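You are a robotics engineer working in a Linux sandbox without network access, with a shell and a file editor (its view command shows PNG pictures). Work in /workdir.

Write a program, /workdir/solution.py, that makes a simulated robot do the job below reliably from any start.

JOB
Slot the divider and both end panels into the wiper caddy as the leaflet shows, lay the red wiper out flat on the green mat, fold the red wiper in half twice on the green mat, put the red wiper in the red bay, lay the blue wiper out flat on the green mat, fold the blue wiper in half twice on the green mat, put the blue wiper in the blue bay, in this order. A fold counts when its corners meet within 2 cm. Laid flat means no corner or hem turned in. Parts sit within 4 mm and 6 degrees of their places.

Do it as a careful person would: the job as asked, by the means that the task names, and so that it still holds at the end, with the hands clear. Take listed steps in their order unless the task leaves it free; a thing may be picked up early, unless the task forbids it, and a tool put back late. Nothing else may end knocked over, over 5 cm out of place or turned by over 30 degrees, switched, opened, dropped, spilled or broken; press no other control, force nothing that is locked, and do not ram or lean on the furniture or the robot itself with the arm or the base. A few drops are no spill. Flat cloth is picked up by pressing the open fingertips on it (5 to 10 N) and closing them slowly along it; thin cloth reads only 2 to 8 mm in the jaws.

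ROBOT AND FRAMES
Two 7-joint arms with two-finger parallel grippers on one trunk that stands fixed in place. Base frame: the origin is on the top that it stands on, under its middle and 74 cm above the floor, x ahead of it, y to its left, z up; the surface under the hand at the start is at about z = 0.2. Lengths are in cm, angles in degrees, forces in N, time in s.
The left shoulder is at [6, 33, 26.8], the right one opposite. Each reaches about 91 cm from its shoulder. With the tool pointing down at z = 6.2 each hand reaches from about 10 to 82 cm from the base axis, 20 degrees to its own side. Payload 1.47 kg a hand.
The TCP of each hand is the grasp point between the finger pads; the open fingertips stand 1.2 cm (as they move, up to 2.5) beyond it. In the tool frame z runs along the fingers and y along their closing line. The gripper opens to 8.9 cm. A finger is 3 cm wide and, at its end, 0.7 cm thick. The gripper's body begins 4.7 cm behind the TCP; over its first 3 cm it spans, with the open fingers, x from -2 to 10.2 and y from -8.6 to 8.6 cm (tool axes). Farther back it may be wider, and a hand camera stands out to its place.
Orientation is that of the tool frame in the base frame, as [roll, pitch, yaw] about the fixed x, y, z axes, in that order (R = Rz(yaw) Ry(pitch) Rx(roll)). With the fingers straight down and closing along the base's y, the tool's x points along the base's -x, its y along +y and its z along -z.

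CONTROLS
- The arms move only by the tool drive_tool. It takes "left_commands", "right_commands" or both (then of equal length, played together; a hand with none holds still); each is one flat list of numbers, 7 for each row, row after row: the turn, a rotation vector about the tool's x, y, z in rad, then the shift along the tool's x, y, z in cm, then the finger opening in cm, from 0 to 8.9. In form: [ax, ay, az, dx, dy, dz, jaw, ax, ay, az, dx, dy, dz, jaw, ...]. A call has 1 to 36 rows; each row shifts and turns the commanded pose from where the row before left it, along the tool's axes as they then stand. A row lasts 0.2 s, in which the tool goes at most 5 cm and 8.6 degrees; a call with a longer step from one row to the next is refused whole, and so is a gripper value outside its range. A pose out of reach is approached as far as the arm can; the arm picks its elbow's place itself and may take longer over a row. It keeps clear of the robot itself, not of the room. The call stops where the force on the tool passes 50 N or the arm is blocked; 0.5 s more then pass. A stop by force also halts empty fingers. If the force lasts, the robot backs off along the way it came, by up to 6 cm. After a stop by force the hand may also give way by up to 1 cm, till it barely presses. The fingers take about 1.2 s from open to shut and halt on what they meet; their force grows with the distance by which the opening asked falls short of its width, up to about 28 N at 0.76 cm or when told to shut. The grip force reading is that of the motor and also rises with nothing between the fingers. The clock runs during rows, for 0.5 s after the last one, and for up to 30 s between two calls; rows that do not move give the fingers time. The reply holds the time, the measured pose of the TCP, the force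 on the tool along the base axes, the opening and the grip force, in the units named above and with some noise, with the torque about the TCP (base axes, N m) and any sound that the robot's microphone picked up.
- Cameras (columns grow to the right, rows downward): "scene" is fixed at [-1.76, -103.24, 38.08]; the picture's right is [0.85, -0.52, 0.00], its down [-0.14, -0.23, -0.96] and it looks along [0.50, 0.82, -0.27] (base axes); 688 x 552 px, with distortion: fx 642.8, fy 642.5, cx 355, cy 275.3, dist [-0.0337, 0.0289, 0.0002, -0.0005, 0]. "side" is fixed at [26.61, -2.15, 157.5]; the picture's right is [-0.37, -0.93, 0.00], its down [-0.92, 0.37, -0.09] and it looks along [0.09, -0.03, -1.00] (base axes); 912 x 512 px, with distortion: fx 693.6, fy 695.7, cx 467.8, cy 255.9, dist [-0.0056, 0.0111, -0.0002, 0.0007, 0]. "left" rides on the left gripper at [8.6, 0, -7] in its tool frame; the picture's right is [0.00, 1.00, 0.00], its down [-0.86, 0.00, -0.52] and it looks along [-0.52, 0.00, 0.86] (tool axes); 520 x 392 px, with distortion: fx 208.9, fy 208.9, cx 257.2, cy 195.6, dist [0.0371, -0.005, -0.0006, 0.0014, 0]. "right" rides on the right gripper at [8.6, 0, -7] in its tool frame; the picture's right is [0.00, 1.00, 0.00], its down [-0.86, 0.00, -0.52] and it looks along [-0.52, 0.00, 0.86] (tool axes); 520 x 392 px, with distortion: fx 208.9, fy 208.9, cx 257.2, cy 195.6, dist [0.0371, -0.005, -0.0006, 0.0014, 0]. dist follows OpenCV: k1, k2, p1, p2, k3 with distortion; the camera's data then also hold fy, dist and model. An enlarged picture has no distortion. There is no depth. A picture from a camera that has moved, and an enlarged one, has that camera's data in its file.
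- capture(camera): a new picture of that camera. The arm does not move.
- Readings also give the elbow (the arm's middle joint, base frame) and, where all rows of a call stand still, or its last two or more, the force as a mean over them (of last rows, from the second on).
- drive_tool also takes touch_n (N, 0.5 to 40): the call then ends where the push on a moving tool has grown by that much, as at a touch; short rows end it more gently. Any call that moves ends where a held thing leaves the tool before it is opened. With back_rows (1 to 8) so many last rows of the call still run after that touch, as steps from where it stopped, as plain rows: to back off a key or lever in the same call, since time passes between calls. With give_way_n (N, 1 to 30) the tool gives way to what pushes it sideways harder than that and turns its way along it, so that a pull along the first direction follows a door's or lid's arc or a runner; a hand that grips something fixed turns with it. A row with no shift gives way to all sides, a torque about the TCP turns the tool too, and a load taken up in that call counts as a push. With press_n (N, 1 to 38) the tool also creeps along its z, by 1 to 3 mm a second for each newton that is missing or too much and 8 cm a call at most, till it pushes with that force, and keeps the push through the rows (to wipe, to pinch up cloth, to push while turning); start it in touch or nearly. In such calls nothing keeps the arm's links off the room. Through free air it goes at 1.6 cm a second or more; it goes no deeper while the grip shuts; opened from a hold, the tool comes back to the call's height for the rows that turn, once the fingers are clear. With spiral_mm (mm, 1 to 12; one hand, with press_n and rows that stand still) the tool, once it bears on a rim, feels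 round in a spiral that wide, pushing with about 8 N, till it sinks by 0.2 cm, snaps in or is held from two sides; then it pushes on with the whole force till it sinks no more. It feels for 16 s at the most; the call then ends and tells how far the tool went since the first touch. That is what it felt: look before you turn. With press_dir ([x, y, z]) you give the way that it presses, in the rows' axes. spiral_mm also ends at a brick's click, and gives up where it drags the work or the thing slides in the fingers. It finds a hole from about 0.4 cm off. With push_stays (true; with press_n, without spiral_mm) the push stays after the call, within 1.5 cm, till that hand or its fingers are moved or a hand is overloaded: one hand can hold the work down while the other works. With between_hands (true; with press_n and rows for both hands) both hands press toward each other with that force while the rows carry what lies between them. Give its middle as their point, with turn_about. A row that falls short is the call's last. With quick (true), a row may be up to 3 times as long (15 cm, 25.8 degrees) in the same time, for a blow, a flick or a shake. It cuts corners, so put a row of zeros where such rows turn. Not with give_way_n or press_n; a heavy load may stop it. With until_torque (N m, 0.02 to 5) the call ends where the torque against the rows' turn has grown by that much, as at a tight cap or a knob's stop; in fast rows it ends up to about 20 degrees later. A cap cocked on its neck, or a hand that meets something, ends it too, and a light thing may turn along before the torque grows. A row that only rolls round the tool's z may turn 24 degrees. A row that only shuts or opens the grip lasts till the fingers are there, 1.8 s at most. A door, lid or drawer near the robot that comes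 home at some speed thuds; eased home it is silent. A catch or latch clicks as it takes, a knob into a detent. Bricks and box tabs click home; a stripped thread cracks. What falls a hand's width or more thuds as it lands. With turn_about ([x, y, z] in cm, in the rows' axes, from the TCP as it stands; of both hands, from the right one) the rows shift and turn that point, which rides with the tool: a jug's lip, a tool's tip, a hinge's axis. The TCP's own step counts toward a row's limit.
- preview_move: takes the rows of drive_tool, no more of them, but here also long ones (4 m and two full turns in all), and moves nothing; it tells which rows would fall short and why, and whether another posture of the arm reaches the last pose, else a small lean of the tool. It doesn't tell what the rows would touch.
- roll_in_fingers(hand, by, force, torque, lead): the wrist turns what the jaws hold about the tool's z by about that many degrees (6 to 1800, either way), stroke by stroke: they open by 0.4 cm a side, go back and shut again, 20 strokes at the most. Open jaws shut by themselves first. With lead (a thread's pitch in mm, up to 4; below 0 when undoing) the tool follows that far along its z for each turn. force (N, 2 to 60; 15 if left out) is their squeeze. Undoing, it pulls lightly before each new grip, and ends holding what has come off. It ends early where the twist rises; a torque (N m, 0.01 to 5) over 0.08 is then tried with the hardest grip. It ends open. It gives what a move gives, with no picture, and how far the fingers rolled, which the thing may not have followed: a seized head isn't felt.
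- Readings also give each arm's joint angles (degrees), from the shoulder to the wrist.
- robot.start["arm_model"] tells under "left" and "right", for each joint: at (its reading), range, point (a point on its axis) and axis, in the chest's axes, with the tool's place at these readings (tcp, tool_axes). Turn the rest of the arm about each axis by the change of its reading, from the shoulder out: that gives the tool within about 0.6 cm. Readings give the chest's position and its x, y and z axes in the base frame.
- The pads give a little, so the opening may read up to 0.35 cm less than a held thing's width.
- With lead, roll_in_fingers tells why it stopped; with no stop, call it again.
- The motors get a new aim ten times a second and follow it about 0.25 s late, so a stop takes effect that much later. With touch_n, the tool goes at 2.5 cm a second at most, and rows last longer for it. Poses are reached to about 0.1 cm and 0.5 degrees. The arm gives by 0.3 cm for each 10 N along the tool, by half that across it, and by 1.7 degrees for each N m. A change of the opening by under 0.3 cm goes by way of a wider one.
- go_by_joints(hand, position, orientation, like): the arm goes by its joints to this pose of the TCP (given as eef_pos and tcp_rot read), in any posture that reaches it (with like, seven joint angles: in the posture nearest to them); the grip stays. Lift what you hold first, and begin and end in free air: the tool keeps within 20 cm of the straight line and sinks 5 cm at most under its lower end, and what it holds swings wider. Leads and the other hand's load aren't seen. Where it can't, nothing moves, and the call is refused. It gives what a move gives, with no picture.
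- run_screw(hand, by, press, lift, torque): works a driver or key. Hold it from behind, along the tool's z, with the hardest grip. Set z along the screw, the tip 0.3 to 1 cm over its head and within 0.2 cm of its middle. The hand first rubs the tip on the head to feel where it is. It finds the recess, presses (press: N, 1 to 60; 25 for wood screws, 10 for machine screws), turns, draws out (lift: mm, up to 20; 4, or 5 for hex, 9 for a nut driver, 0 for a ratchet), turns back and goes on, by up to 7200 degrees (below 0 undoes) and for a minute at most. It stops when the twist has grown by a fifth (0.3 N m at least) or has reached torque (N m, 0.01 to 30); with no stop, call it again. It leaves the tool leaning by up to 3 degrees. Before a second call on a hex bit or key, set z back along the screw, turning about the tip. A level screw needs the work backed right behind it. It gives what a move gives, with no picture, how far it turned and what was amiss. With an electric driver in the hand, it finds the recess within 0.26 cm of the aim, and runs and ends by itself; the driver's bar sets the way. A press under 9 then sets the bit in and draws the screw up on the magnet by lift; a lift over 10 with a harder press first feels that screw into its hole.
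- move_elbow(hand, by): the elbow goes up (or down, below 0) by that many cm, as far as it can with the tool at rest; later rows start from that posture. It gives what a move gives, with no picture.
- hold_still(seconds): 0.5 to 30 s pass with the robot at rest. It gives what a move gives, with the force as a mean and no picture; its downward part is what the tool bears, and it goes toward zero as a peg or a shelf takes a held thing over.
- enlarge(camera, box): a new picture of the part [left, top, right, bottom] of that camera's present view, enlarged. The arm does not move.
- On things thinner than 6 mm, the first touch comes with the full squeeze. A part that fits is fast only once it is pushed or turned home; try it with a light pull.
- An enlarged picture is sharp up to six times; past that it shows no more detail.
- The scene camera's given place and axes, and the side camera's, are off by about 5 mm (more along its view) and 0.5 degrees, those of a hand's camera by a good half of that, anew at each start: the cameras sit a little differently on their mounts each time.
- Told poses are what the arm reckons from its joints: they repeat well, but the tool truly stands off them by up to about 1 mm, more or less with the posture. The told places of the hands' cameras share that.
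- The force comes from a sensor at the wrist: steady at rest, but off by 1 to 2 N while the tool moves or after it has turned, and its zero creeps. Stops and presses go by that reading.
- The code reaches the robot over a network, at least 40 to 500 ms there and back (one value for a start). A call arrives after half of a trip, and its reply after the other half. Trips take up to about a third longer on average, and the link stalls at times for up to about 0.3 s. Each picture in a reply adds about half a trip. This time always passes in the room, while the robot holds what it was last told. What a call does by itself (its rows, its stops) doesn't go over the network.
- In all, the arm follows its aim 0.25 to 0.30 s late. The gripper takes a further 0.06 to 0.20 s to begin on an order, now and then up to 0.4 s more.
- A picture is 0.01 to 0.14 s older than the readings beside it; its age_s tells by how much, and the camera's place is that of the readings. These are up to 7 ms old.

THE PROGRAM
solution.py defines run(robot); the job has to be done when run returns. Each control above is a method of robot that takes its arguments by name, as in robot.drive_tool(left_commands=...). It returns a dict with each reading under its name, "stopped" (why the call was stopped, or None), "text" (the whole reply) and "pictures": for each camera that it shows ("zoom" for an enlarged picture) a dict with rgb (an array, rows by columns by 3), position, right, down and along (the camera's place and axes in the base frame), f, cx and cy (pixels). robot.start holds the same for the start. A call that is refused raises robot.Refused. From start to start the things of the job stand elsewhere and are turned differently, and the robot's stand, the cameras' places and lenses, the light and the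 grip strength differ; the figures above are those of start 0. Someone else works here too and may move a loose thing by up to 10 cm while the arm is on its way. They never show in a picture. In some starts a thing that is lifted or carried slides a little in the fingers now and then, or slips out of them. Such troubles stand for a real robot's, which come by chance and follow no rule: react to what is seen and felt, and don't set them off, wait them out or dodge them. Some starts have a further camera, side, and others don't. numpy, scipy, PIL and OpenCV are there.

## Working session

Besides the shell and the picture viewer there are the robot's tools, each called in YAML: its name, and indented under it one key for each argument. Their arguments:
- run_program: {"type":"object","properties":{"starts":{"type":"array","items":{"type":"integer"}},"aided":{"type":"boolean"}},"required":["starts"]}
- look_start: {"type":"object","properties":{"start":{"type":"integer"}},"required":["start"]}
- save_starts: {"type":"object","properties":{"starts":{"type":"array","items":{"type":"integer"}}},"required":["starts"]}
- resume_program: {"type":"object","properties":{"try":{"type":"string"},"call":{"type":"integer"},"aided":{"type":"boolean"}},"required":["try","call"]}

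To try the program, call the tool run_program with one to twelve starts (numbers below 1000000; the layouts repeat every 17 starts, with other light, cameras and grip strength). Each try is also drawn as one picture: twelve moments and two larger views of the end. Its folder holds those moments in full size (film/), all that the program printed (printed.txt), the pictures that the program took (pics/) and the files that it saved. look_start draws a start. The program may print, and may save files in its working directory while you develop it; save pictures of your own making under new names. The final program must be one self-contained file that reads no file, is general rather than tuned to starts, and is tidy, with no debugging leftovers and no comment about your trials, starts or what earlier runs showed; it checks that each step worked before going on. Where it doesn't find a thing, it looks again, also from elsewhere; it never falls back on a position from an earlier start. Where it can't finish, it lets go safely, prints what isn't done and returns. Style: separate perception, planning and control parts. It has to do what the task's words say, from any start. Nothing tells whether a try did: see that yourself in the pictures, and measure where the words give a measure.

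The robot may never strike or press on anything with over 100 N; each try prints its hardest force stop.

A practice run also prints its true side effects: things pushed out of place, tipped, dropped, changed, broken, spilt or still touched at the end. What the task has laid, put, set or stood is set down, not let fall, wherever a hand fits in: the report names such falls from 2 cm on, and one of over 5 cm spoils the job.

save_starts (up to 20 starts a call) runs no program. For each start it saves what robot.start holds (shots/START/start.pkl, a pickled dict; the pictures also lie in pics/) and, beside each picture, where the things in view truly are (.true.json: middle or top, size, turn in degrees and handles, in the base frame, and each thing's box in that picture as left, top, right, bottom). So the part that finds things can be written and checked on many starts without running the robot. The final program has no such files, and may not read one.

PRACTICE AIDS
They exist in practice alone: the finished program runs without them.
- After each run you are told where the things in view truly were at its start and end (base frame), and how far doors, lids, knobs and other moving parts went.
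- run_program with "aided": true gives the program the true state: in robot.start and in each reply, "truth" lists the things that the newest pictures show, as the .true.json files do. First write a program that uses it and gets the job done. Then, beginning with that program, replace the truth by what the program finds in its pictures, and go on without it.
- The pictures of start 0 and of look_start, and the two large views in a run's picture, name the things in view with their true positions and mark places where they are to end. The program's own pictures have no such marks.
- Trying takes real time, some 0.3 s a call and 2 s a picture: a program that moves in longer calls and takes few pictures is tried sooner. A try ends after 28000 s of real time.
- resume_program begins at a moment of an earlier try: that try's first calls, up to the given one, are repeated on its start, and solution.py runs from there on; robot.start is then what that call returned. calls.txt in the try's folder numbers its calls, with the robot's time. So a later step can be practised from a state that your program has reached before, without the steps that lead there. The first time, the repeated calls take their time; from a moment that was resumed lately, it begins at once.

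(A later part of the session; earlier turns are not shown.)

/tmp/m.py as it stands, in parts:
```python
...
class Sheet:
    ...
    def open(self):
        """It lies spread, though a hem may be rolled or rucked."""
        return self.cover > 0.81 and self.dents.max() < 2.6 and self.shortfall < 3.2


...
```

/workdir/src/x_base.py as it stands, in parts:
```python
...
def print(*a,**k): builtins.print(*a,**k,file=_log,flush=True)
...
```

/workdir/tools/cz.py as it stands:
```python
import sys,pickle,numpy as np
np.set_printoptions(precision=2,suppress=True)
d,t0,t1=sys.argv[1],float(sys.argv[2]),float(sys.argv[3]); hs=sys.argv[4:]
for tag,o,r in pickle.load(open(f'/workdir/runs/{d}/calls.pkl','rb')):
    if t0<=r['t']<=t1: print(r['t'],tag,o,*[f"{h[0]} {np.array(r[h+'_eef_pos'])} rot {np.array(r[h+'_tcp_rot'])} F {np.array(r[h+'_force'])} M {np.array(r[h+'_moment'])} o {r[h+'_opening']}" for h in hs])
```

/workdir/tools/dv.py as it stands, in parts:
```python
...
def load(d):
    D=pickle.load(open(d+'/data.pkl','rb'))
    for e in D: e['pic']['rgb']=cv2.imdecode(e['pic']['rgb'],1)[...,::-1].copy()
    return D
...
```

View /workdir/v/a.png

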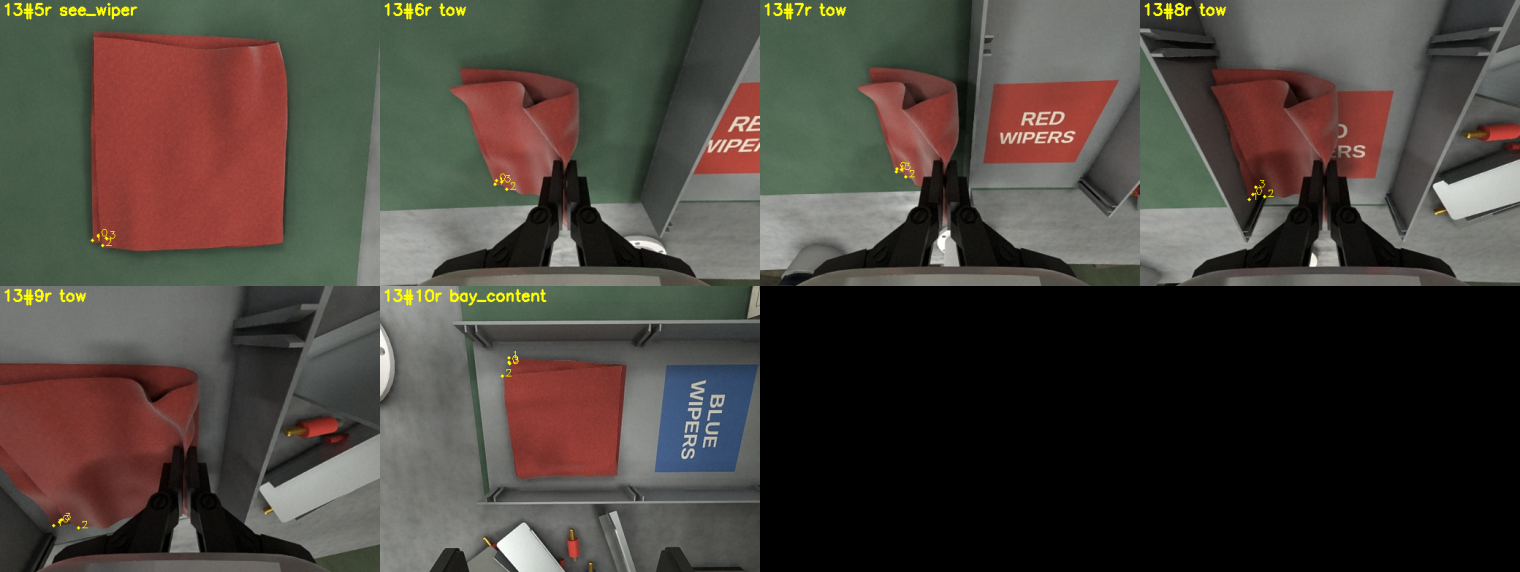

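```bash
cd /workdir; python tools/cz.py 045_start13 519 527 right | cut -c7-; python tools/cz.py 044_start13 528 535 right| cut -c7-; python tools/cz.py 044_start13 558 565 right| cut -c7-; echo; python tools/cz.py 041_start6 76 88 right| cut -c1-150; python tools/cz.py 041_start10 116 124 right | cut -c1-150;  grep -vE "joints|> (let_go|insert)" runs/041_start8/log.txt | cut -c1-170 | sed -n 17,30p; grep -E "right_panel|TROUBLE in (stand|right)" runs/041_start{8,10}/log.txt | cut -c16-230 | head -8
```

```text
stow {'touch_n': 7.0} r [27.81 -2.44  2.93] rot [-173.9   -0.3  -91.3] F [-0.3 -0.5  1.1] M [0.01 0.04 0.01] o 3.67
stow {'press_n': 7.0} r [27.83 -2.44  2.91] rot [-174.1   -0.2  -91.3] F [-1.4 -2.8  6.8] M [0.   0.15 0.07] o 3.72
stow {'press_n': 7.0} r [29.33 -2.39  2.91] rot [-168.8    0.   -91.2] F [-2.2  0.6  3.7] M [0.04 0.05 0.01] o 0.36
stow {} r [29.34 -2.36  2.9 ] rot [-168.8   -0.1  -91.2] F [-2.7  0.   4.8] M [0.03 0.05 0.01] o 0.36
stow {} r [29.4  -2.46  3.89] rot [-168.9   -0.2  -91.2] F [ 0.  -0.2  0. ] M [ 0.03  0.   -0.01] o 0.32
None {'touch_n': 7.0} r [28.78 -2.74  2.96] rot [173.7   0.1  94.1] F [0.2 0.3 0.2] M [-0.05  0.04 -0.01] o 3.72
None {'press_n': 7.0} r [28.85 -2.68  2.93] rot [174.    0.1  94.2] F [-1.4 -2.9  8.4] M [-0.08  0.26  0.05] o 3.79
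None {'press_n': 7.0} r [30.42 -2.71  2.92] rot [168.8  -0.2  93.9] F [-3.2 -0.4  4.5] M [-0.02  0.06 -0.02] o 0.96
None {} r [30.42 -2.71  2.92] rot [168.8  -0.2  93.9] F [-3.1 -0.4  4.4] M [-0.02  0.07 -0.01] o 0.96
None {} r [30.55 -2.67  3.96] rot [168.8  -0.2  94. ] F [0.  0.2 0.1] M [-0.02  0.03 -0.02] o 0.96
None {'touch_n': 7.0} r [28.24 -2.5   3.01] rot [172.    0.   93.7] F [-0.3 -0.2  1. ] M [-0.03  0.02  0.  ] o 2.92
None {'press_n': 7.0} r [28.26 -2.5   3.  ] rot [172.1   0.   93.7] F [-1.5 -3.2  8.9] M [-0.09  0.19  0.03] o 2.92
None {'press_n': 7.0} r [29.38 -2.48  2.92] rot [165.7  -0.1  93. ] F [-3.   1.2  4.6] M [0.05 0.04 0.  ] o 0.89
None {} r [29.38 -2.47  2.92] rot [165.7  -0.1  93. ] F [-3.2  0.6  5. ] M [0.04 0.03 0.  ] o 0.89
None {} r [29.37 -2.61  3.9 ] rot [165.8   0.1  93. ] F [0.  0.  0.1] M [0. 0. 0.] o 0.84

77.1 insert {} r [26.55 11.44 11.69] rot [179.8   0.1 117.7] F [ 0.1 -0.2  0.3] M [0.02 0.01 0.01] o 3.0
80.5 insert {'touch_n': 8.0} r [26.55 11.46  4.71] rot [179.8   0.1 117.7] F [-0.5  0.2  0.1] M [-0.03 -0.08  0.  ] o 3.0
82.1 insert {} r [26.55 11.46  4.7 ] rot [179.8   0.1 117.7] F [-0.4  0.3  0.2] M [-0.06 -0.07  0.  ] o 0.21
83.1 insert {} r [26.55 11.45  4.7 ] rot [179.8   0.1 117.6] F [-0.2  0.5 -0.2] M [-0.04 -0.06 -0.03] o 0.21
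86.7 insert {} r [ 36.54 -10.73  14.92] rot [-179.9    5.9   89.9] F [-0.1  0.3 -0.1] M [-0.04 -0.01 -0.01] o 0.03
87.8 insert {} r [ 36.53 -10.72  14.9 ] rot [-179.9    6.    90. ] F [0.  0.5 0.1] M [-0.07  0.01  0.  ] o 0.0
117.2 insert {} r [ 45.59 -22.23  13.67] rot [-180.     0.  -114.1] F [ 0.4  0.2 -0.1] M [-0.02  0.06  0.  ] o 3.03
120.7 insert {'touch_n': 8.0} r [ 45.62 -22.22   6.71] rot [-180.     0.1 -114.1] F [-0.2  0.1  0.1] M [ 0.   -0.03 -0.01] o 3.03
122.4 insert {} r [ 45.56 -22.23   6.64] rot [-180.     0.  -114.1] F [0.4 0.  0.1] M [ 0.08 -0.02 -0.02] o 0.2
123.5 insert {} r [ 45.57 -22.24   6.64] rot [-180.     0.  -114.1] F [-0.5 -0.4  0.1] M [ 0.03 -0.01  0.02] o 0.2
 221.5   plan_transfer right (0, 0, 0.0) pick [21.2, -14.8, 6.7, -225.4] place [23.6, -36.0, 6.1, -270.1]
 225.5   inspect #16 right 0.59 err [-0.03, 0.03] 0.1 yaw -225
 236.5       ! heard: thud | stopped in row 12 (right hand): the held thing left the tool; the commanded pose is now the measured one
 239.4   TROUBLE in slot_panel stopped in row 12 (right hand): the held thing left the tool; the commanded pose is now the measured one
 239.4   TROUBLE in insert stopped in row 12 (right hand): the held thing left the tool; the commanded pose is now the measured one
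 244.4   is_seated #17 False score 0.18 off [0.52, -0.96] 0.4 caddy [41.4, -36.05] 0.0 TRUE ([41.5, -36.0, 3.0], -90.0) ([25.8, -12.3, 1.0], -47.0, 99)
 253.9   look_over_mat [21.2, 18.6] 0.0 room 16.2 spot [37.4, 0.0] [('divider', 0.37, [22.5, -22.4])]
 253.9 > stand_up
 273.7   right_panel False right [29.5, -8.4, 4.8, -134.6, -8.5, 8.4, 6.0] [([25.8, -12.3, 1.0], -47.0, 99), ([59.2, -35.9, 4.9], -90.0, 0), ([41.5, -35.9, 3.1], -90.0, 0
 281.7       preview: left hand would fall short: row 12 (row 12: the arm would meet the robot's body; short by 0.3 cm and 0.0 degrees; no cle
 308.2       ! left hand out of reach, approached as far as the arm can: row 5 (row 5: the arm would meet the robot's body; short by 0.4 cm and 0.0 degrees)
 309.8   TROUBLE in right_panel a pose was out of reach
 309.8   TROUBLE in stand_up a pose was out of reach
 309.8       ! left hand out of reach, approached as far as the arm can: row 2 (row 2: the arm would meet the other arm; short by 2.3 cm and 0.0 degrees)
/log.txt: 273.7   right_panel False right [29.5, -8.4, 4.8, -134.6, -8.5, 8.4, 6.0] [([25.8, -12.3, 1.0], -47.0, 99), ([59.2, -35.9, 4.9], -90.0, 0), ([41.5, -35.9, 3.1], -90.0, 0)]
/log.txt: 309.8   TROUBLE in right_panel a pose was out of reach
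/log.txt: 309.8   TROUBLE in stand_up a pose was out of reach
/log.txt: 352.5   right_panel False right [29.9, -9.0, 4.8, -137.0, -8.2, 8.8, 6.0] [([25.8, -12.3, 1.0], -47.0, 99), ([59.2, -35.9, 4.9], -90.0, 0), ([41.5, -35.9, 3.1], -90.0, 0)]
/log.txt: 389.6   TROUBLE in right_panel a pose was out of reach
/log.txt: 389.6   TROUBLE in stand_up a pose was out of reach
0/log.txt: 219.3   right_panel False right [38.0, -23.8, 4.6, -201.1, -6.5, -16.8, 6.0] [([59.2, -46.1, 4.9], 90.0, 0), ([43.4, -25.4, 1.0], 69.0, 99), ([41.4, -46.0, 3.1], 90.0, 0)]
0/log.txt: 230.9   right_panel False right [39.0, -23.8, 4.6, -200.7, -6.3, -16.8, 6.0] [([59.2, -46.1, 4.9], 90.0, 0), ([43.4, -25.4, 1.0], 69.0, 99), ([41.4, -46.0, 3.1], 90.0, 0)]
```

```bash
cd /workdir; python tools/cz.py 041_start8 262 274 right | cut -c1-150;  python tools/cz.py 041_start10 210 231 right | cut -c1-150; grep -E "right_panel" runs/041_start10/log.txt | cut -c1-75,110-160 | head -12; python - <<'E'
import pickle
for s in (8,10,6):
    D=pickle.load(open(f'/workdir/runs/041_start{s}/data.pkl','rb')); print(s,[(e['n'],round(e['t'])) for e in D if e['tag']=='stand_up'][:6])
for t in D[8]['truth']: 
    if 'divider' in t['name']: print(t)
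E
sed -n '/^class Panel/,/^def find_panels/p' src/c_things.py
```

```text
266.5 stand_up {} r [29.47 -8.42 11.72] rot [179.9  12.3  45.3] F [ 0.  -0.1  0.3] M [0.02 0.01 0.  ] o 6.04
269.3 stand_up {'touch_n': 6.0} r [29.53 -8.35  6.31] rot [179.9  12.1  45.4] F [ 0.2 -0.1 -0.1] M [0.01 0.02 0.  ] o 6.04
271.9 stand_up {'touch_n': 3.0} r [29.52 -8.4   3.81] rot [179.9  12.1  45.4] F [0.2 0.1 0. ] M [-0.02  0.03  0.  ] o 6.04
273.7 stand_up {} r [30.85 -7.07 12.66] rot [179.9  12.   45.4] F [-0.1  0.  -0.4] M [0. 0. 0.] o 6.04
210.1 stand_up {} r [ 34.52 -21.95  17.38] rot [-180.   -12.1  -20.7] F [-0.2  0.   0. ] M [-0.02 -0.03  0.  ] o 8.87
211.8 stand_up {} r [ 38.02 -23.81  11.68] rot [-180.   -18.   -21.2] F [-0.2  0.   0.1] M [-0.01 -0.03  0.01] o 5.98
214.7 stand_up {'touch_n': 6.0} r [ 38.   -23.86   6.11] rot [-180.   -18.1  -21.2] F [-0.1 -0.2 -0.1] M [ 0.02 -0.02  0.01] o 5.98
217.4 stand_up {'touch_n': 3.0} r [ 37.94 -23.83   3.54] rot [-180.   -18.1  -21.1] F [-0.3  0.   0.1] M [ 0.   -0.04  0.  ] o 5.98
219.3 stand_up {} r [ 35.33 -22.85  12.16] rot [-179.9  -18.1  -21.2] F [ 0.1  0.2 -0.2] M [-0.04  0.01 -0.02] o 5.98
221.0 stand_up {} r [ 34.55 -22.06  17.4 ] rot [-180.   -12.   -21.4] F [ 0.   0.2 -0.1] M [-0.03 -0.01 -0.01] o 8.87
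221.8 stand_up {} r [ 34.54 -22.07  17.37] rot [179.9 -11.9 -21.4] F [ 0.   0.  -0.2] M [-0.01 -0.01 -0.01] o 8.87
223.5 stand_up {} r [ 38.97 -23.83  11.62] rot [180.  -18.1 -20.7] F [ 0.4 -0.1  0.3] M [0.03 0.04 0.  ] o 5.98
226.3 stand_up {'touch_n': 6.0} r [ 38.95 -23.82   6.02] rot [180.  -18.1 -20.7] F [-0.1  0.2  0. ] M [-0.04 -0.02 -0.01] o 5.98
229.0 stand_up {'touch_n': 3.0} r [ 38.95 -23.84   3.58] rot [180.  -18.2 -20.7] F [0.1 0.  0. ] M [0.   0.02 0.  ] o 5.98
230.9 stand_up {} r [ 36.35 -22.85  12.09] rot [-179.9  -18.2  -20.7] F [ 0.1  0.  -0.2] M [0.   0.01 0.  ] o 5.98
 219.3   right_panel False right [38.0, -23.8, 4.6, -201.1, -6.5, -16.8, 6. ([43.4, -25.4, 1.0], 69.0, 99), ([41.4, -46.0, 3.1
 230.9   right_panel False right [39.0, -23.8, 4.6, -200.7, -6.3, -16.8, 6. ([43.4, -25.4, 1.0], 69.0, 99), ([41.4, -46.0, 3.1
 259.5   right_panel False right [38.9, -23.9, 4.6, -200.4, -6.3, -16.9, 6. ([43.4, -25.4, 1.0], 69.0, 99), ([41.4, -46.0, 3.1
 286.8   right_panel False right [37.8, -24.2, 4.6, -198.0, -5.6, -17.1, 6. ([43.4, -25.4, 1.0], 69.0, 99), ([41.4, -46.0, 3.1
 298.4   right_panel False right [39.0, -23.8, 4.6, -200.7, -6.4, -16.8, 6. ([43.4, -25.4, 1.0], 69.0, 99), ([41.4, -46.0, 3.1
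 327.8   right_panel False right [39.0, -23.7, 4.6, -201.2, -6.5, -16.8, 6. ([43.4, -25.4, 1.0], 69.0, 99), ([41.4, -46.0, 3.1
 358.7   right_panel False right [37.9, -23.7, 4.6, -201.8, -6.7, -16.7, 6. ([43.4, -25.4, 1.0], 69.0, 99), ([41.4, -46.0, 3.1
 370.2   right_panel False right [38.9, -23.7, 4.6, -201.0, -6.4, -16.8, 6. ([43.4, -25.4, 1.0], 69.0, 99), ([41.4, -46.0, 3.1
 399.2   right_panel False right [39.0, -23.8, 4.6, -200.9, -6.4, -16.8, 6. ([43.4, -25.4, 1.0], 69.0, 99), ([41.4, -46.0, 3.1
 426.7   right_panel False right [38.0, -23.8, 4.6, -201.4, -6.6, -16.8, 6. ([43.4, -25.4, 1.0], 69.0, 99), ([41.4, -46.0, 3.1
 438.2   right_panel False right [38.9, -23.8, 4.6, -200.6, -6.3, -16.8, 6. ([43.4, -25.4, 1.0], 69.0, 99), ([41.4, -46.0, 3.1
 467.7   right_panel False right [38.9, -23.8, 4.6, -200.7, -6.4, -16.8, 6. ([43.4, -25.4, 1.0], 69.0, 99), ([41.4, -46.0, 3.1
8 [(20, 260), (21, 291), (24, 339), (25, 370)]
10 [(18, 210), (19, 222), (22, 250), (25, 278), (26, 289), (29, 319)]
6 []
{'name': 'caddy divider', 'centre': [36.5, -10.7, 5.6], 'size': [17.8, 2.8, 5.0], 'yaw': -90.0, 'tilt': 17, 'foot_top_z': [0.5, 10.7]}
class Panel:
    """Its frame lies under its plate; once it has toppled, on the lower edge of its foot, with y toward its top."""
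    kind: str
    frame: Frame
    floor: float = MAT_TOP
    score: float = 0.0
    tilt: float = 0.0

    @property
    def top(self):
        return self.floor + PANEL_HEIGHT[self.kind]

    def ridge(self):
        """Points along its upper edge."""
        points, _, numbers = panel_edges(self)
        return lift(self.frame.out(points[numbers == 2, :2] * [1.12, 1.0]), self.floor + points[numbers == 2, 2])

    def covers(self, xy):
        return (np.abs(self.frame.into(xy) - [0.0, 3.0 * bool(self.tilt)]) < [8.0, 2.3]).all(-1)

    def reversed(self):
        """A toppled panel of the same outline, with its foot on the other side."""
        return replace(self, frame=Frame(self.frame.out([0.0, PANEL_HEIGHT[self.kind] + 0.4]), self.frame.angle + 180))

    def distance(self, other):
        return norm(self.ridge()[:, None, :2] - other.ridge()[:, :2]).min()


def panel_edges(panel):
    """Points on a panel's edges, with the edges' directions and numbers, in the panel's own frame."""
    (a, b), height, sole = FOOT_HALF, PANEL_HEIGHT[panel.kind], 0.25
    lines = [((-a, b, sole), (a, b, sole), 20), ((-a, -b, sole), (a, -b, sole), 20),
             ((-8.3, 0, height), (8.3, 0, height), 20),
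             ((a, -b, sole), (a, b, sole), 6), ((-a, -b, sole), (-a, b, sole), 6),
             ((PANEL_HALF, 0, 0.8), (PANEL_HALF, 0, height - 0.6), 6),
             ((-PANEL_HALF, 0, 0.8), (-PANEL_HALF, 0, height - 0.6), 6)]
    if panel.tilt and panel.kind == "end panel":
        lines[3:5] = [((-2.8, 0, z), (2.8, 0, z), 6) for z in HANDLE_EDGES]
    points, directions, numbers = [], [], []
    for k, (start, end, count) in enumerate(lines):
        start, end = np.array(start, float), np.array(end, float)
        points += [start + (end - start) * (i + 0.5) / count for i in range(count)]
        directions += [unit(end - start)] * count
        numbers += [k] * count
    topple = Rotation.from_euler("x", -panel.tilt, degrees=True)
    return topple.apply(np.array(points) - [0.0, b * bool(panel.tilt), 0.0]), topple.apply(directions), np.array(numbers)


class EdgeMap:
    """How strongly a picture changes across each direction."""

    def __init__(self, view, blur):
        self.view = view
        image = np.log(cv2.GaussianBlur(view.rgb, (0, 0), 0.7) + 25)
        image = np.dstack([image.mean(-1), 2.0 * (image[..., 1] - (image[..., 0] + image[..., 2]) / 2)])
        gx, gy = (cv2.Sobel(image, cv2.CV_32F, *order, scale=0.125) for order in ((1, 0), (0, 1)))
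        xx, xy, yy = (gx * gx).sum(-1), (gx * gy).sum(-1), (gy * gy).sum(-1)
        weight = 1 / (xx + yy + 0.04 ** 2)
        self.field = cv2.GaussianBlur(np.dstack([(yy - xx) * weight, -2 * xy * weight]), (0, 0), blur)

    def support(self, points, directions):
        """From -1 to 1: whether the picture has an edge at these points that runs in these directions."""
        pixels = self.view.project(points)
        d = unit(self.view.project(points + 0.3 * directions) - pixels)
        f = self.view.sample(self.field, pixels)
        return f[..., 0] * (d[..., 0] ** 2 - d[..., 1] ** 2) + f[..., 1] * 2 * d[..., 0] * d[..., 1]


def panel_scores(maps, panel, places):
    """How well such a panel at each [x, y, angle] explains the pictures' edges."""
    local, local_directions, numbers = panel_edges(panel)
    u, height = along(places[:, 2])[:, None], PANEL_HEIGHT[panel.kind]

    def turned(v):
        return lift(v[:, :1] * u + v[:, 1:2] * across(u), v[:, 2])

    points, directions = turned(local) + lift(places[:, None, :2], panel.floor), turned(local_directions)
    member = np.float32(numbers[:, None] == np.arange(7))
    total, count = 0.0, 0.0
    for edges in maps:
        view = edges.view
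        side = ((view.eye[:2] - places[:, :2]) * across(u[:, 0])).sum(-1)[:, None]
        behind = (side * local[:, 1] < 0) & (np.abs(side) * height > np.abs(local[:, 1]) * (view.eye[2] - height))
        weight = view.shows(points) & ~(numbers == 0 if panel.tilt else behind)
        total = total + (edges.support(points, directions) * weight) @ member
        count = count + np.float32(weight) @ member
    edge = total / (count + 0.15 * member.sum(0))
    if panel.tilt:
        rim = edge[:, [1, 2, 5, 6]]
        return (rim.min(1) + rim.mean(1) + 0.6 * edge[:, 3:5].mean(1)) / 2.4
    foot = (total[:, 0] + total[:, 1]) / (count[:, 0] + count[:, 1] + 6)
    long_edges = np.minimum(foot, edge[:, 2]) + (foot + edge[:, 2]) / 2
    return (long_edges + 0.8 * edge[:, 3:5].mean(1) + 0.4 * edge[:, 5:].mean(1)) / 3.2


def refine_panel(maps, panel, reach):
    """The panel at the best fitting place near its own, by a search that narrows."""
    steps, place = np.array(list(itertools.product((-1, -0.5, 0, 0.5, 1), repeat=3))), lift(panel.frame.origin, panel.frame.angle)
    for scale in reach:
        u = along(place[2])
        shift = steps[:, :1] * 1.5 * u + steps[:, 1:2] * 0.7 * across(u)
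        places = place + scale * np.concatenate([shift, steps[:, 2:] * 5], 1)
        scores = panel_scores(maps, panel, places)
        place = places[scores.argmax()]
    return replace(panel, frame=Frame(place[:2], place[2]), score=float(scores.max()))


def measure_panel(view, panel):
    """A panel's exact place from a close picture, given roughly where it is."""
    for blur, reach in ((2.0, (0.7,)), (0.8, (0.35, 0.15, 0.06))):
        panel = refine_panel([EdgeMap(view, blur)], panel, reach)
    return panel


def panel_guesses(view, panel):
    """Places of such a panel at which a straight stretch in the picture would be one of its long edges."""
    grey = np.uint8(np.clip(100 * np.log(view.rgb[..., [0, 2]].mean(-1) / 25 + 1), 0, 255))
    segments = cv2.createLineSegmentDetector().detect(grey)[0]
    points, _, numbers = panel_edges(panel)
    guesses = [np.zeros((0, 3))]
    for number in range(bool(panel.tilt), 3) if segments is not None else ():
        _, offset, z = points[numbers == number][0]
        for a, b in view.ground(segments.reshape(-1, 2), panel.floor + z).reshape(-1, 2, 2):
            length, slack = norm(b - a), max(0.5, PANEL_HALF - norm(b - a) / 2)
            for u in (unit(b - a), unit(a - b))[:1 + bool(panel.tilt)] if 5 < length < 20 else ():
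                guesses.append([[*((a + b) / 2 + shift * u - offset * across(u)), heading(u)]
                                for shift in np.linspace(-slack, slack, 1 + 2 * int(slack + 0.5))])
    return np.concatenate(guesses)


def is_pale(view, panel):
    """Whether the picture has no colour where the plate of a toppled panel would be."""
    pixels = view.project(lift(panel.frame.out(list(itertools.product(range(-7, 8), (1.5, 2.5, 3.5)))), 1.3))
    rgb = view.sample(view.rgb, pixels)
    return np.percentile(np.ptp(rgb, axis=-1) / (rgb.max(-1) + 1), 85) < 0.22


def find_panels(views, allowed, toppled=False):
```

```bash
cd /workdir; ls; ls src exp tools runs | head -150; wc -l src/*.py; cp -r src old/src_045
```

```text
exp
old
pics
runs
shots
solution.py
src
start0
tools
v
exp:
e1.py
e10.py
e11.py
e12.py
e13.py
e14.py
e15.py
e16.py
e2.py
e3.py
e4.py
e5.py
e6.py
e7.py
e8.py
e9.py
f1.py
f2.py
f3.py
f4.py
g1.py
g2.py
h1.py
k1.py
m1.py
m2.py
m3.py
m4.py
m5.py
m6.py
n1.py
n2.py
n3.py
n4.py
p1.py
r13.py

runs:
002_start0
003_start0
004_start4
005_start0
006_start0
007_start1
007_start12
007_start15
007_start3
007_start6
007_start7
008_start0
009_start0
010_start0
011_start0
012_start0
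013_start0
014_start0
015_start0
016_start0
017_start0
018_start0
019_start0
020_start0
021_start0
022_start0
025_start0
025_start1
025_start12
025_start14
025_start16
025_start2
025_start4
025_start5
025_start6
025_start7
025_start8
025_start9
026_start1
026_start10
026_start11
026_start13
026_start14
026_start15
026_start3
026_start4
026_start6
026_start7
026_start8
026_start9
027_start0
027_start1
027_start12
027_start14
027_start16
027_start2
027_start3
027_start4
027_start5
027_start6
027_start7
027_start9
028_start0
028_start1
028_start12
028_start14
028_start16
028_start2
028_start3
028_start4
028_start5
028_start6
028_start7
028_start9
029_start0
029_start1
029_start12
029_start14
029_start16
029_start2
029_start3
029_start4
029_start5
029_start6
029_start7
029_start9
030_start0
031_start0
031_start1
031_start10
031_start13
031_start2
031_start3
031_start4
031_start5
031_start6
031_start7
031_start8
031_start9
032_start0
032_start10
032_start11
032_start12
032_start13
032_start14
032_start15
032_start16
032_start3
032_start4
032_start5
032_start8
   142 src/a_head.py
   191 src/b_view.py
   212 src/c_things.py
   249 src/d_cloth.py
   687 src/e_plan.py
   321 src/f_rig.py
   427 src/g_job.py
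   164 src/x_base.py
   134 src/z_dev.py
  2527 total
```

```bash
cd /workdir; cat src/g_job.py
```

```text
# ---------------------------------------------------------------- the job: survey and assembly

FOLD_LIMITS = (2.4, 2.6, 2.8, 3.0, 3.2, 3.4)


class Job:
    def __init__(self, robot):
        self.rig, self.table = Rig(robot), Table()
        self.loose = []

    def retry(self, step, *arguments, tries=3):
        for attempt in range(tries):
            try:
                return step(*arguments)
            except Trouble as trouble:
                self.let_go()
                if attempt == tries - 1:
                    raise trouble

    def let_go(self):
        """Set down whatever the hands hold, open them and lift them clear."""
        rig = self.rig
        shut, holding = [hand for hand in HANDS if rig.at[hand][6] == 0], list(filter(rig.holds, HANDS))
        steps = []
        if holding and self.table.mat:
            spot, _ = self.table.spot()
            middle = np.mean([rig.at[hand][:2] for hand in holding], 0)
            if max(rig.at[hand][2] for hand in holding) > 7:
                steps.append(lambda: rig.shift(holding, z=32.0, speed=2.5))
                steps.append(lambda: rig.shift(holding, spot.origin - middle, speed=2.5))
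            steps.append(lambda: rig.shift(holding, z=3.4, speed=0.5, touch_n=6.0))
        steps.append(lambda: shut and rig.shift(shut, jaw=3.5, rows=4))
        steps += [lambda hand=hand: rig.at[hand][2] < TRAVEL_HEIGHT and rig.shift([hand], z=TRAVEL_HEIGHT) for hand in HANDS]
        steps += [lambda hand=hand: clearance(rig.at) < 6 and rig.shift([hand], (0.0, 12.0 * SIDE[hand])) for hand in HANDS]
        for step in steps:
            with contextlib.suppress(Trouble):
                step()

    def survey(self):
        """Find the caddy, and by its labels the true place of each hand's camera."""
        rig, table, views = self.rig, self.table, []
        rig.travel({hand: viewpoint(hand, np.array([34.0, 30.0 * SIDE[hand]]), 44, 20 * SIDE[hand])
                    for hand in HANDS}, height=30.0)
        sightings = itertools.chain(
            (rig.view(hand, None) for hand in rig.eyes),
            (rig.look(table, (36.0, y), 44, box=None) for y in (-45.0, -15.0, 15.0, 45.0)))
        table.caddy = next(filter(None, map(find_caddy, sightings)), None)
        if table.caddy is None:
            raise Trouble("the caddy was not found")
        for hand in rig.eyes:
            stations = ((90, 27), (180, 36), (270, 27)) if hand == rig.eyes[0] else ((90, 32),)
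            for turn, height in stations:
                try:
                    views.append(rig.look(table, table.caddy.origin, height, [table.caddy.angle + SIDE[hand] * turn], [hand]))
                except Trouble:
                    continue
                if len(views) == 1:
                    table.caddy = find_caddy(views[0]) or table.caddy
        table.caddy, errors = fit_caddy(views, table.caddy, hands=sorted({view.hand for view in views}))
        rig.errors.update(errors)

    def look_over_mat(self, shift=0.0):
        """Measure the mat and find the panels that stand about."""
        rig, table = self.rig, self.table
        views = [rig.look(table, table.caddy.out([-9.0 + shift, 27.0 + 5 * k]), 40,
                          [table.caddy.angle + turn, table.caddy.angle + turn + 180], box=None)
                 for k, turn in enumerate((270, 0))]
        table.mat = find_mat(views, table.caddy)
        self.loose = find_panels(views, table.beside_caddy)
        return views

    def stand_up(self, views):
        """Set a toppled panel on its foot again, of two that lie on each other the upper one; tells whether there was one."""
        toppled = [p for p in find_panels(views, self.table.beside_caddy, toppled=True) if p.score > 0.5]
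        for panel in sorted(toppled, key=lambda p: p.tilt > 90):
            if self.right(panel) or self.right(panel.reversed()):
                return True
        return False

    def right(self, panel):
        """Tells whether the panel's foot was in reach and where it seemed to be."""
        for hand, path in righting_ways(panel):
            if self.workable({hand: path}):
                view = self.rig.look(self.table, panel.frame.out([0.0, 2.0]), 26.0, path[0][3] + np.arange(0, 360, 90), [hand])
                ways = righting_ways(measure_panel(view, measure_panel(view, panel)))
                return self.rig.right_panel(hand, next(way for h, way in ways if h == hand and abs(wrap(way[0][3] - path[0][3])) < 90))
        return False

    def choose_panel(self, kind, slot):
        """A standing panel of a kind; for the far slot the farther one of two."""
        def fitting():
            return [p for p in self.loose if p.score > 0.42 and p.kind == kind]

        for shift in (0.0, -8.0, 6.0, -14.0):
            if fitting() and sum(p.kind == "divider" and p.score > 0.42 for p in self.loose) == (kind == "divider"):
                break
            try:
                views = self.look_over_mat(shift)
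                if not fitting() and self.stand_up(views):
                    self.look_over_mat(shift)
            except Trouble:
                self.let_go()
        if not fitting():
            raise Trouble(f"no standing {kind} was found")
        return max(fitting()[:2 if slot > 0 else 1], key=lambda p: p.frame.origin[0])

    def inspect(self, hand, panel, yaw):
        """Look down on a panel; gives it as it stands now."""
        view = self.rig.look(self.table, panel.frame.origin - 2.5 * along(yaw), panel.top + 19.0,
                             [yaw, yaw + 180, yaw + 90, yaw - 90], [hand])
        return measure_panel(view, panel)

    def is_seated(self, kind, slot):
        """Look into the caddy, take up where it stands now, and tell whether the panel sits in its slot."""
        rig, table = self.rig, self.table
        view = rig.look(table, table.caddy.out([0.5 * slot, 0.0]), 33.0, [table.caddy.angle + 90, table.caddy.angle + 270])
        caddy = follow_caddy(view, table.caddy, "red" if slot < 0 else "blue")
        table.caddy, _ = fit_caddy([view], caddy)
        goal = seated(table, kind, slot)
        found = measure_panel(view, goal)
        return (found.score > 0.3 and norm(found.frame.origin - goal.frame.origin) < 0.6
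                and abs(wrap(found.frame.angle - goal.frame.angle, 180)) < 3)

    def plan_transfer(self, panel, goal, others, ends):
        """The hand, its hold on the panel, its pose at the pick and its way to the goal."""
        rig = self.rig
        for (hand, take, put, pitch, offset), end in itertools.product(transfers(self.table, panel, goal, others), ends):
            pick, place = panel_grip(hand, panel, take, pitch, offset), panel_grip(hand, goal, put, pitch, offset)
            way = way_into_slot(place, goal, end) if end else [place]
            if rig.prepare({hand: [pick, *route(hand, pick, way[0], place[2] + CARRY_OVER), *way[1:]]}):
                return hand, (take, pitch, offset), pick, way
        return None

    def pick_up(self, panel, hand, hold, pick, way):
        """Look at the panel once more and take it; gives the pose of the pick."""
        panel = self.inspect(hand, panel, pick[3])
        if panel.score < 0.42:
            raise Trouble(f"the {panel.kind} has been moved")
        pick = panel_grip(hand, panel, *hold)
        self.rig.make_room(hand, [pick, way[0]])
        self.rig.take_panel(hand, pick)
        return pick

    def clear_round(self, panel, others):
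        """Stand the nearest of the other panels elsewhere."""
        for other in sorted(others, key=panel.distance):
            rest = [p for p in [panel, *others] if p is not other]
            plan = panel.distance(other) < 10 and self.plan_transfer(other, set_aside(self.table, other, rest), rest, (0,))
            if plan:
                self.pick_up(other, *plan)
                self.rig.stand_panel(plan[0], plan[3][0])
                return
        raise Trouble(f"the {panel.kind} is out of reach")

    def insert(self, kind, slot, ends):
        rig, panel = self.rig, self.choose_panel(kind, slot)
        others, self.loose = [p for p in self.loose if p is not panel and p.score > 0.42], []
        plan = self.plan_transfer(panel, seated(self.table, kind, slot), others, ends)
        if plan is None:
            self.clear_round(panel, others)
            return
        hand, way, pick = plan[0], plan[3], self.pick_up(panel, *plan)
        if not rig.slot_panel(hand, way):
            rig.stand_panel(hand, pick)
            raise Trouble(f"the {kind} does not go into its slot")
        rig.release_panel(hand)
        self.loose = others

    def fit_panel(self, kind, slot):
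        for ends in ((1, -1), (-1, 1)) * 3:
            try:
                self.insert(kind, slot, ends)
            except Trouble:
                self.let_go()
            if self.retry(self.is_seated, kind, slot):
                return
        raise Trouble(f"the {kind} is not in its slot")

    # ------------------------------------------------------------ the job: laying a wiper flat

    def see_wiper(self, colour):
        """The wiper's outline from above, looked for round the mat if it is not where it was."""
        rig, table = self.rig, self.table
        spot, _ = table.spot()
        beside = [table.mat.frame.out([x, 14.0]) for x in (12.0, 26.0)]
        places = [table.sighted[colour]] if colour in table.sighted else []
        for place in places + beside + [spot.origin, table.mat.frame.out([15.0, 30.0])]:
            outline = None
            for height in (40, 40, 48):
                try:
                    view = rig.look(table, place, height, spot.angle + np.arange(0, 360, 90), box=None)
                except Trouble:
                    break
                outline = find_wiper(view, colour, table.beside_caddy)
                if outline is None:
                    break
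                if outline.whole and norm(outline.middle - place) < 8:
                    outline = find_wiper(rig.view(view.hand, view.box_round(outline)), colour, table.beside_caddy) or outline
                    break
                place = outline.middle
            if outline is not None:
                table.sighted[colour] = outline.middle
                return outline
        raise Trouble(f"the {colour} wiper was not found")

    def workable(self, paths):
        """Whether the hands have room and reach for their paths; if so, they are ready for them."""
        return all(self.table.suits(hand, path) for hand, path in paths.items()) and self.rig.prepare(paths)

    def stroke(self, strokes):
        """Make the strokes together; tells whether the hands reach them."""
        for paths in stroking_ways(self.table, strokes, self.rig.at):
            if self.workable(paths):
                self.rig.stroke(paths)
                return True
        return False

    def hang(self, hold, frame, most, x=0.0, lean=0.0):
        """Let the pinched wiper hang free, and draw it taut between the hands."""
        paths = hold.lifting(frame, x, lean)
        self.rig.move({hand: path[:1] for hand, path in paths.items()}, speed=2.0)
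        self.rig.move({hand: path[1:] for hand, path in paths.items()}, speed=2.5, turn=5.0)
        hold.spread = self.rig.tauten(most)

    def lay_from_tip(self, colour, outline, past):
        """Hang the wiper from one tip and lay it out along the mat."""
        rig, table = self.rig, self.table
        for tip in likely_corners(outline, past.trail, past.setbacks):
            pinch = on_one_layer(tip_pinch(tip), tip, outline.surface, 0.0)
            for hand, grip, way, ahead in kite_ways(table, pinch, rig.at)[:3]:
                if rig.prepare({hand: [grip, *way]}):
                    rig.pinch({hand: grip}, {hand: pinch.outward})
                    table.sighted[colour], past.trail = (way[4][:2] + way[-1][:2]) / 2, None
                    rig.move({hand: way[:4]}, speed=3.5)
                    rig.move({hand: way[4:]}, speed=2.2)
                    rig.release_cloth([hand])
                    past.laid(-ahead, "tip")
                    return
        raise Trouble("no tip of the wiper is in reach")

    def lay_from_pair(self, colour, pinches, is_hem, past):
        """Hang the wiper from two tips and lay it out across the mat; tells whether the hands reach these."""
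        rig = self.rig
        for hold, way, spot in spreading_ways(self.table, pinches, is_hem):
            (x, _, lean), spread = way[0], max(0.0, (24.0 if is_hem else 32.0) - hold.gap()) / 2
            grips, lifting, laying = hold.grips(), hold.lifting(spot, x, lean), replace(hold, spread=spread).paths(spot, way)
            if self.workable({hand: [grips[hand], *lifting[hand], *laying[hand]] for hand in HANDS}):
                rig.pinch(grips, hold.outward(hold.frame))
                self.table.sighted[colour], past.trail = spot.origin, None
                self.hang(hold, spot, spread + 2.0, x, lean)
                rig.move(hold.paths(spot, way[1:]), speed=1.8)
                rig.release_cloth(HANDS)
                past.laid(np.sign(x) * along(spot.angle), "hem" if is_hem else "ends")
                return True
        return False

    def lay_anew(self, colour, outline, past):
        """Lay the wiper from two tips, or else from one. Where that does not open it, take it otherwise than before."""
        if past.hem_lays < (3 if outline.cover < 0.6 else 6):
            deeper = 4.5 * (past.hem_lays in (3, 5))
            for _, first, second, is_hem in tip_pairs(outline, past.trail, past.hung_from)[past.setbacks:past.setbacks + 4]:
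                if self.lay_from_pair(colour, pair_pinches(first, second, is_hem, outline.surface, deeper), is_hem, past):
                    return
        self.lay_from_tip(colour, outline, past)

    def iron(self, sheet, past):
        """Smooth out the corners that curl; tells whether there was one to smooth."""
        done = False
        for k in curled_corners(sheet, past):
            corner = sheet.square_corners[k]
            for hand, path in ironing_ways(self.table, corner, unit(corner - sheet.frame.origin), self.rig.at):
                if self.workable({hand: path}):
                    past.ironed.append(k)
                    self.rig.stroke({hand: path}, rows=12)
                    done = True
                    break
        return done

    def slide(self, colour, sheet, past):
        """Draw an open wiper along the mat; tells whether there was a slide to make."""
        for side, shift in slides_for(self.table, sheet, past) if past.slides < (7 if sheet.fault < 1.35 else 4) else ():
            past.slides += 1
            if any(map(self.stroke, slide_strokes(sheet, side, shift))):
                self.table.sighted[colour] = sheet.frame.origin + shift
                return True
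            past.slides -= 1
        return False

    def flatten(self, colour, creaseward):
        """Work on the wiper till it lies flat on the mat; gives it as it lies. A folded one is taken at its open side."""
        past = Progress(trail=None if creaseward is None else -creaseward)
        for _ in range(45):
            try:
                outline = self.see_wiper(colour)
                sheet = read_sheet(outline)
                if self.iron(sheet, past):
                    continue
                if lies_flat(self.table, outline, sheet, past.slides):
                    return sheet
                if not self.slide(colour, sheet, past):
                    self.lay_anew(colour, outline, past)
            except Trouble:
                self.let_go()
                past.setbacks += 1
        raise Trouble(f"the {colour} wiper does not come to lie flat")

    # ------------------------------------------------------------ the job: folding and stowing

    def fold(self, colour, options):
        """Make the first of the folds that the hands get through; gives the way to its crease."""
        rig = self.rig
        fold = next((fold for fold in options if self.workable(fold.whole_paths())), None)
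        if fold is None:
            raise Trouble("the hands do not reach the middle of the wiper")
        if fold.peel:
            rig.peel(fold.peeling(), fold.hold.grips())
        else:
            rig.touch_down(fold.hold.grips())
        if rig.shut(HANDS):
            raise Trouble("the pinch missed the cloth")
        self.table.sighted[colour] = fold.result.origin
        rig.lay_over(fold.paths(), fold.result.axes[0])
        return fold.result.axes[0]

    def check_fold(self, colour, creaseward, width, enough):
        """The folded wiper as it lies, if its corners meet well enough."""
        outline = self.see_wiper(colour)
        folded = read_folded(outline, creaseward)
        if folded.misfit(width) > enough or self.table.on_mat(outline) < 0.85:
            raise Trouble("the corners of the fold do not meet")
        return folded

    def fold_twice(self, colour):
        """Lay the wiper flat and fold it twice, anew until the folds are good; gives the way to the last crease."""
        creaseward = None
        for enough in FOLD_LIMITS:
            sheet, creaseward = self.flatten(colour, creaseward), None
            try:
                creaseward = self.fold(colour, first_folds(self.table, sheet))
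                strip = self.check_fold(colour, creaseward, WIPER, enough)
                creaseward = self.fold(colour, second_folds(self.table, strip, colour))
                return self.check_fold(colour, creaseward, WIPER / 2, enough).frame.axes[0]
            except Trouble:
                self.let_go()
        raise Trouble(f"the corners of the {colour} wiper do not come to meet")

    def look_into_bay(self, colour):
        bay = self.table.bay(colour)
        return self.rig.look(self.table, bay.origin, 33.0, [bay.angle + 90, bay.angle + 270])

    def stow(self, colour, creaseward):
        """Take the folded wiper by its crease and tow it into its bay."""
        rig, table = self.rig, self.table
        self.retry(self.find_caddy_again, colour)
        for hand, sweep, way, ahead in stowing_ways(table, colour, read_folded(self.see_wiper(colour), creaseward)):
            if rig.prepare({hand: sweep[:1] + way}):
                rig.sweep_up({hand: sweep})
                rig.move({hand: way}, speed=1.0, turn=5.0)
                rig.shift([hand], 0.5 * ahead, jaw=2.4, rows=5)
                rig.shift([hand], z=TRAVEL_HEIGHT + 3)
                return
        raise Trouble(f"the {colour} bay is out of reach")

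    def find_caddy_again(self, colour):
        view = self.look_into_bay(colour)
        self.table.caddy, _ = fit_caddy([view], follow_caddy(view, self.table.caddy, colour), [colour])

    def bay_content(self, colour):
        """The outline of the wiper in its bay, or None if the bay shows no more than its label."""
        bay = self.table.bay(colour)
        outline = find_wiper(self.look_into_bay(colour), colour, lambda xy: norm(xy - bay.origin) < 12)
        return outline if outline and not is_label(outline, bay) else None

    def unstow(self, colour):
        """Take the wiper out of its bay and back to the mat."""
        rig = self.rig
        for hand, grip, way in unstowing_ways(self.table, colour):
            if rig.prepare({hand: [grip, *way]}):
                rig.pinch({hand: grip}, {hand: along(grip[3] + 90)})
                rig.move({hand: way}, speed=2.0)
                rig.release_cloth([hand])
                self.table.sighted[colour] = way[-1][:2]
                return
        raise Trouble(f"the {colour} bay is out of reach")

    def put_away(self, colour):
        """Flatten, fold and stow a wiper; what goes wrong on the way is done over from the start."""
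        for enough in (1.3, 1.6, 1.9):
            creaseward = self.fold_twice(colour)
            try:
                self.stow(colour, creaseward)
            except Trouble:
                self.let_go()
            outline = self.retry(self.bay_content, colour)
            if outline and lies_folded(outline, self.table.bay(colour), enough):
                return
            if outline:
                self.retry(self.unstow, colour)
        raise Trouble(f"the {colour} wiper does not come to lie folded in its bay")

    def park(self):
        self.let_go()
        with contextlib.suppress(Trouble):
            self.rig.move(self.rig.routes({hand: wound_like(hand, resting(hand), self.rig.at[hand]) for hand in HANDS}))

    def steps(self):
        yield "find the caddy", lambda: self.retry(self.survey)
        for kind, slot in SLOTS:
            yield f"slot in the {kind} at {slot:+.0f} cm", lambda kind=kind, slot=slot: self.fit_panel(kind, slot)
        yield "measure the cleared mat", lambda: self.retry(self.look_over_mat)
        for colour in BAY_AT:
            yield f"flatten, fold and stow the {colour} wiper", lambda colour=colour: self.put_away(colour)


def run(robot):
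    job = Job(robot)
    to_do = list(job.steps())
    try:
        while to_do:
            to_do[0][1]()
            del to_do[0]
    except Trouble as trouble:
        print(f"Stopped: {trouble}. Not done: {'; '.join(name for name, _ in to_do)}.")
    finally:
        job.park()
```

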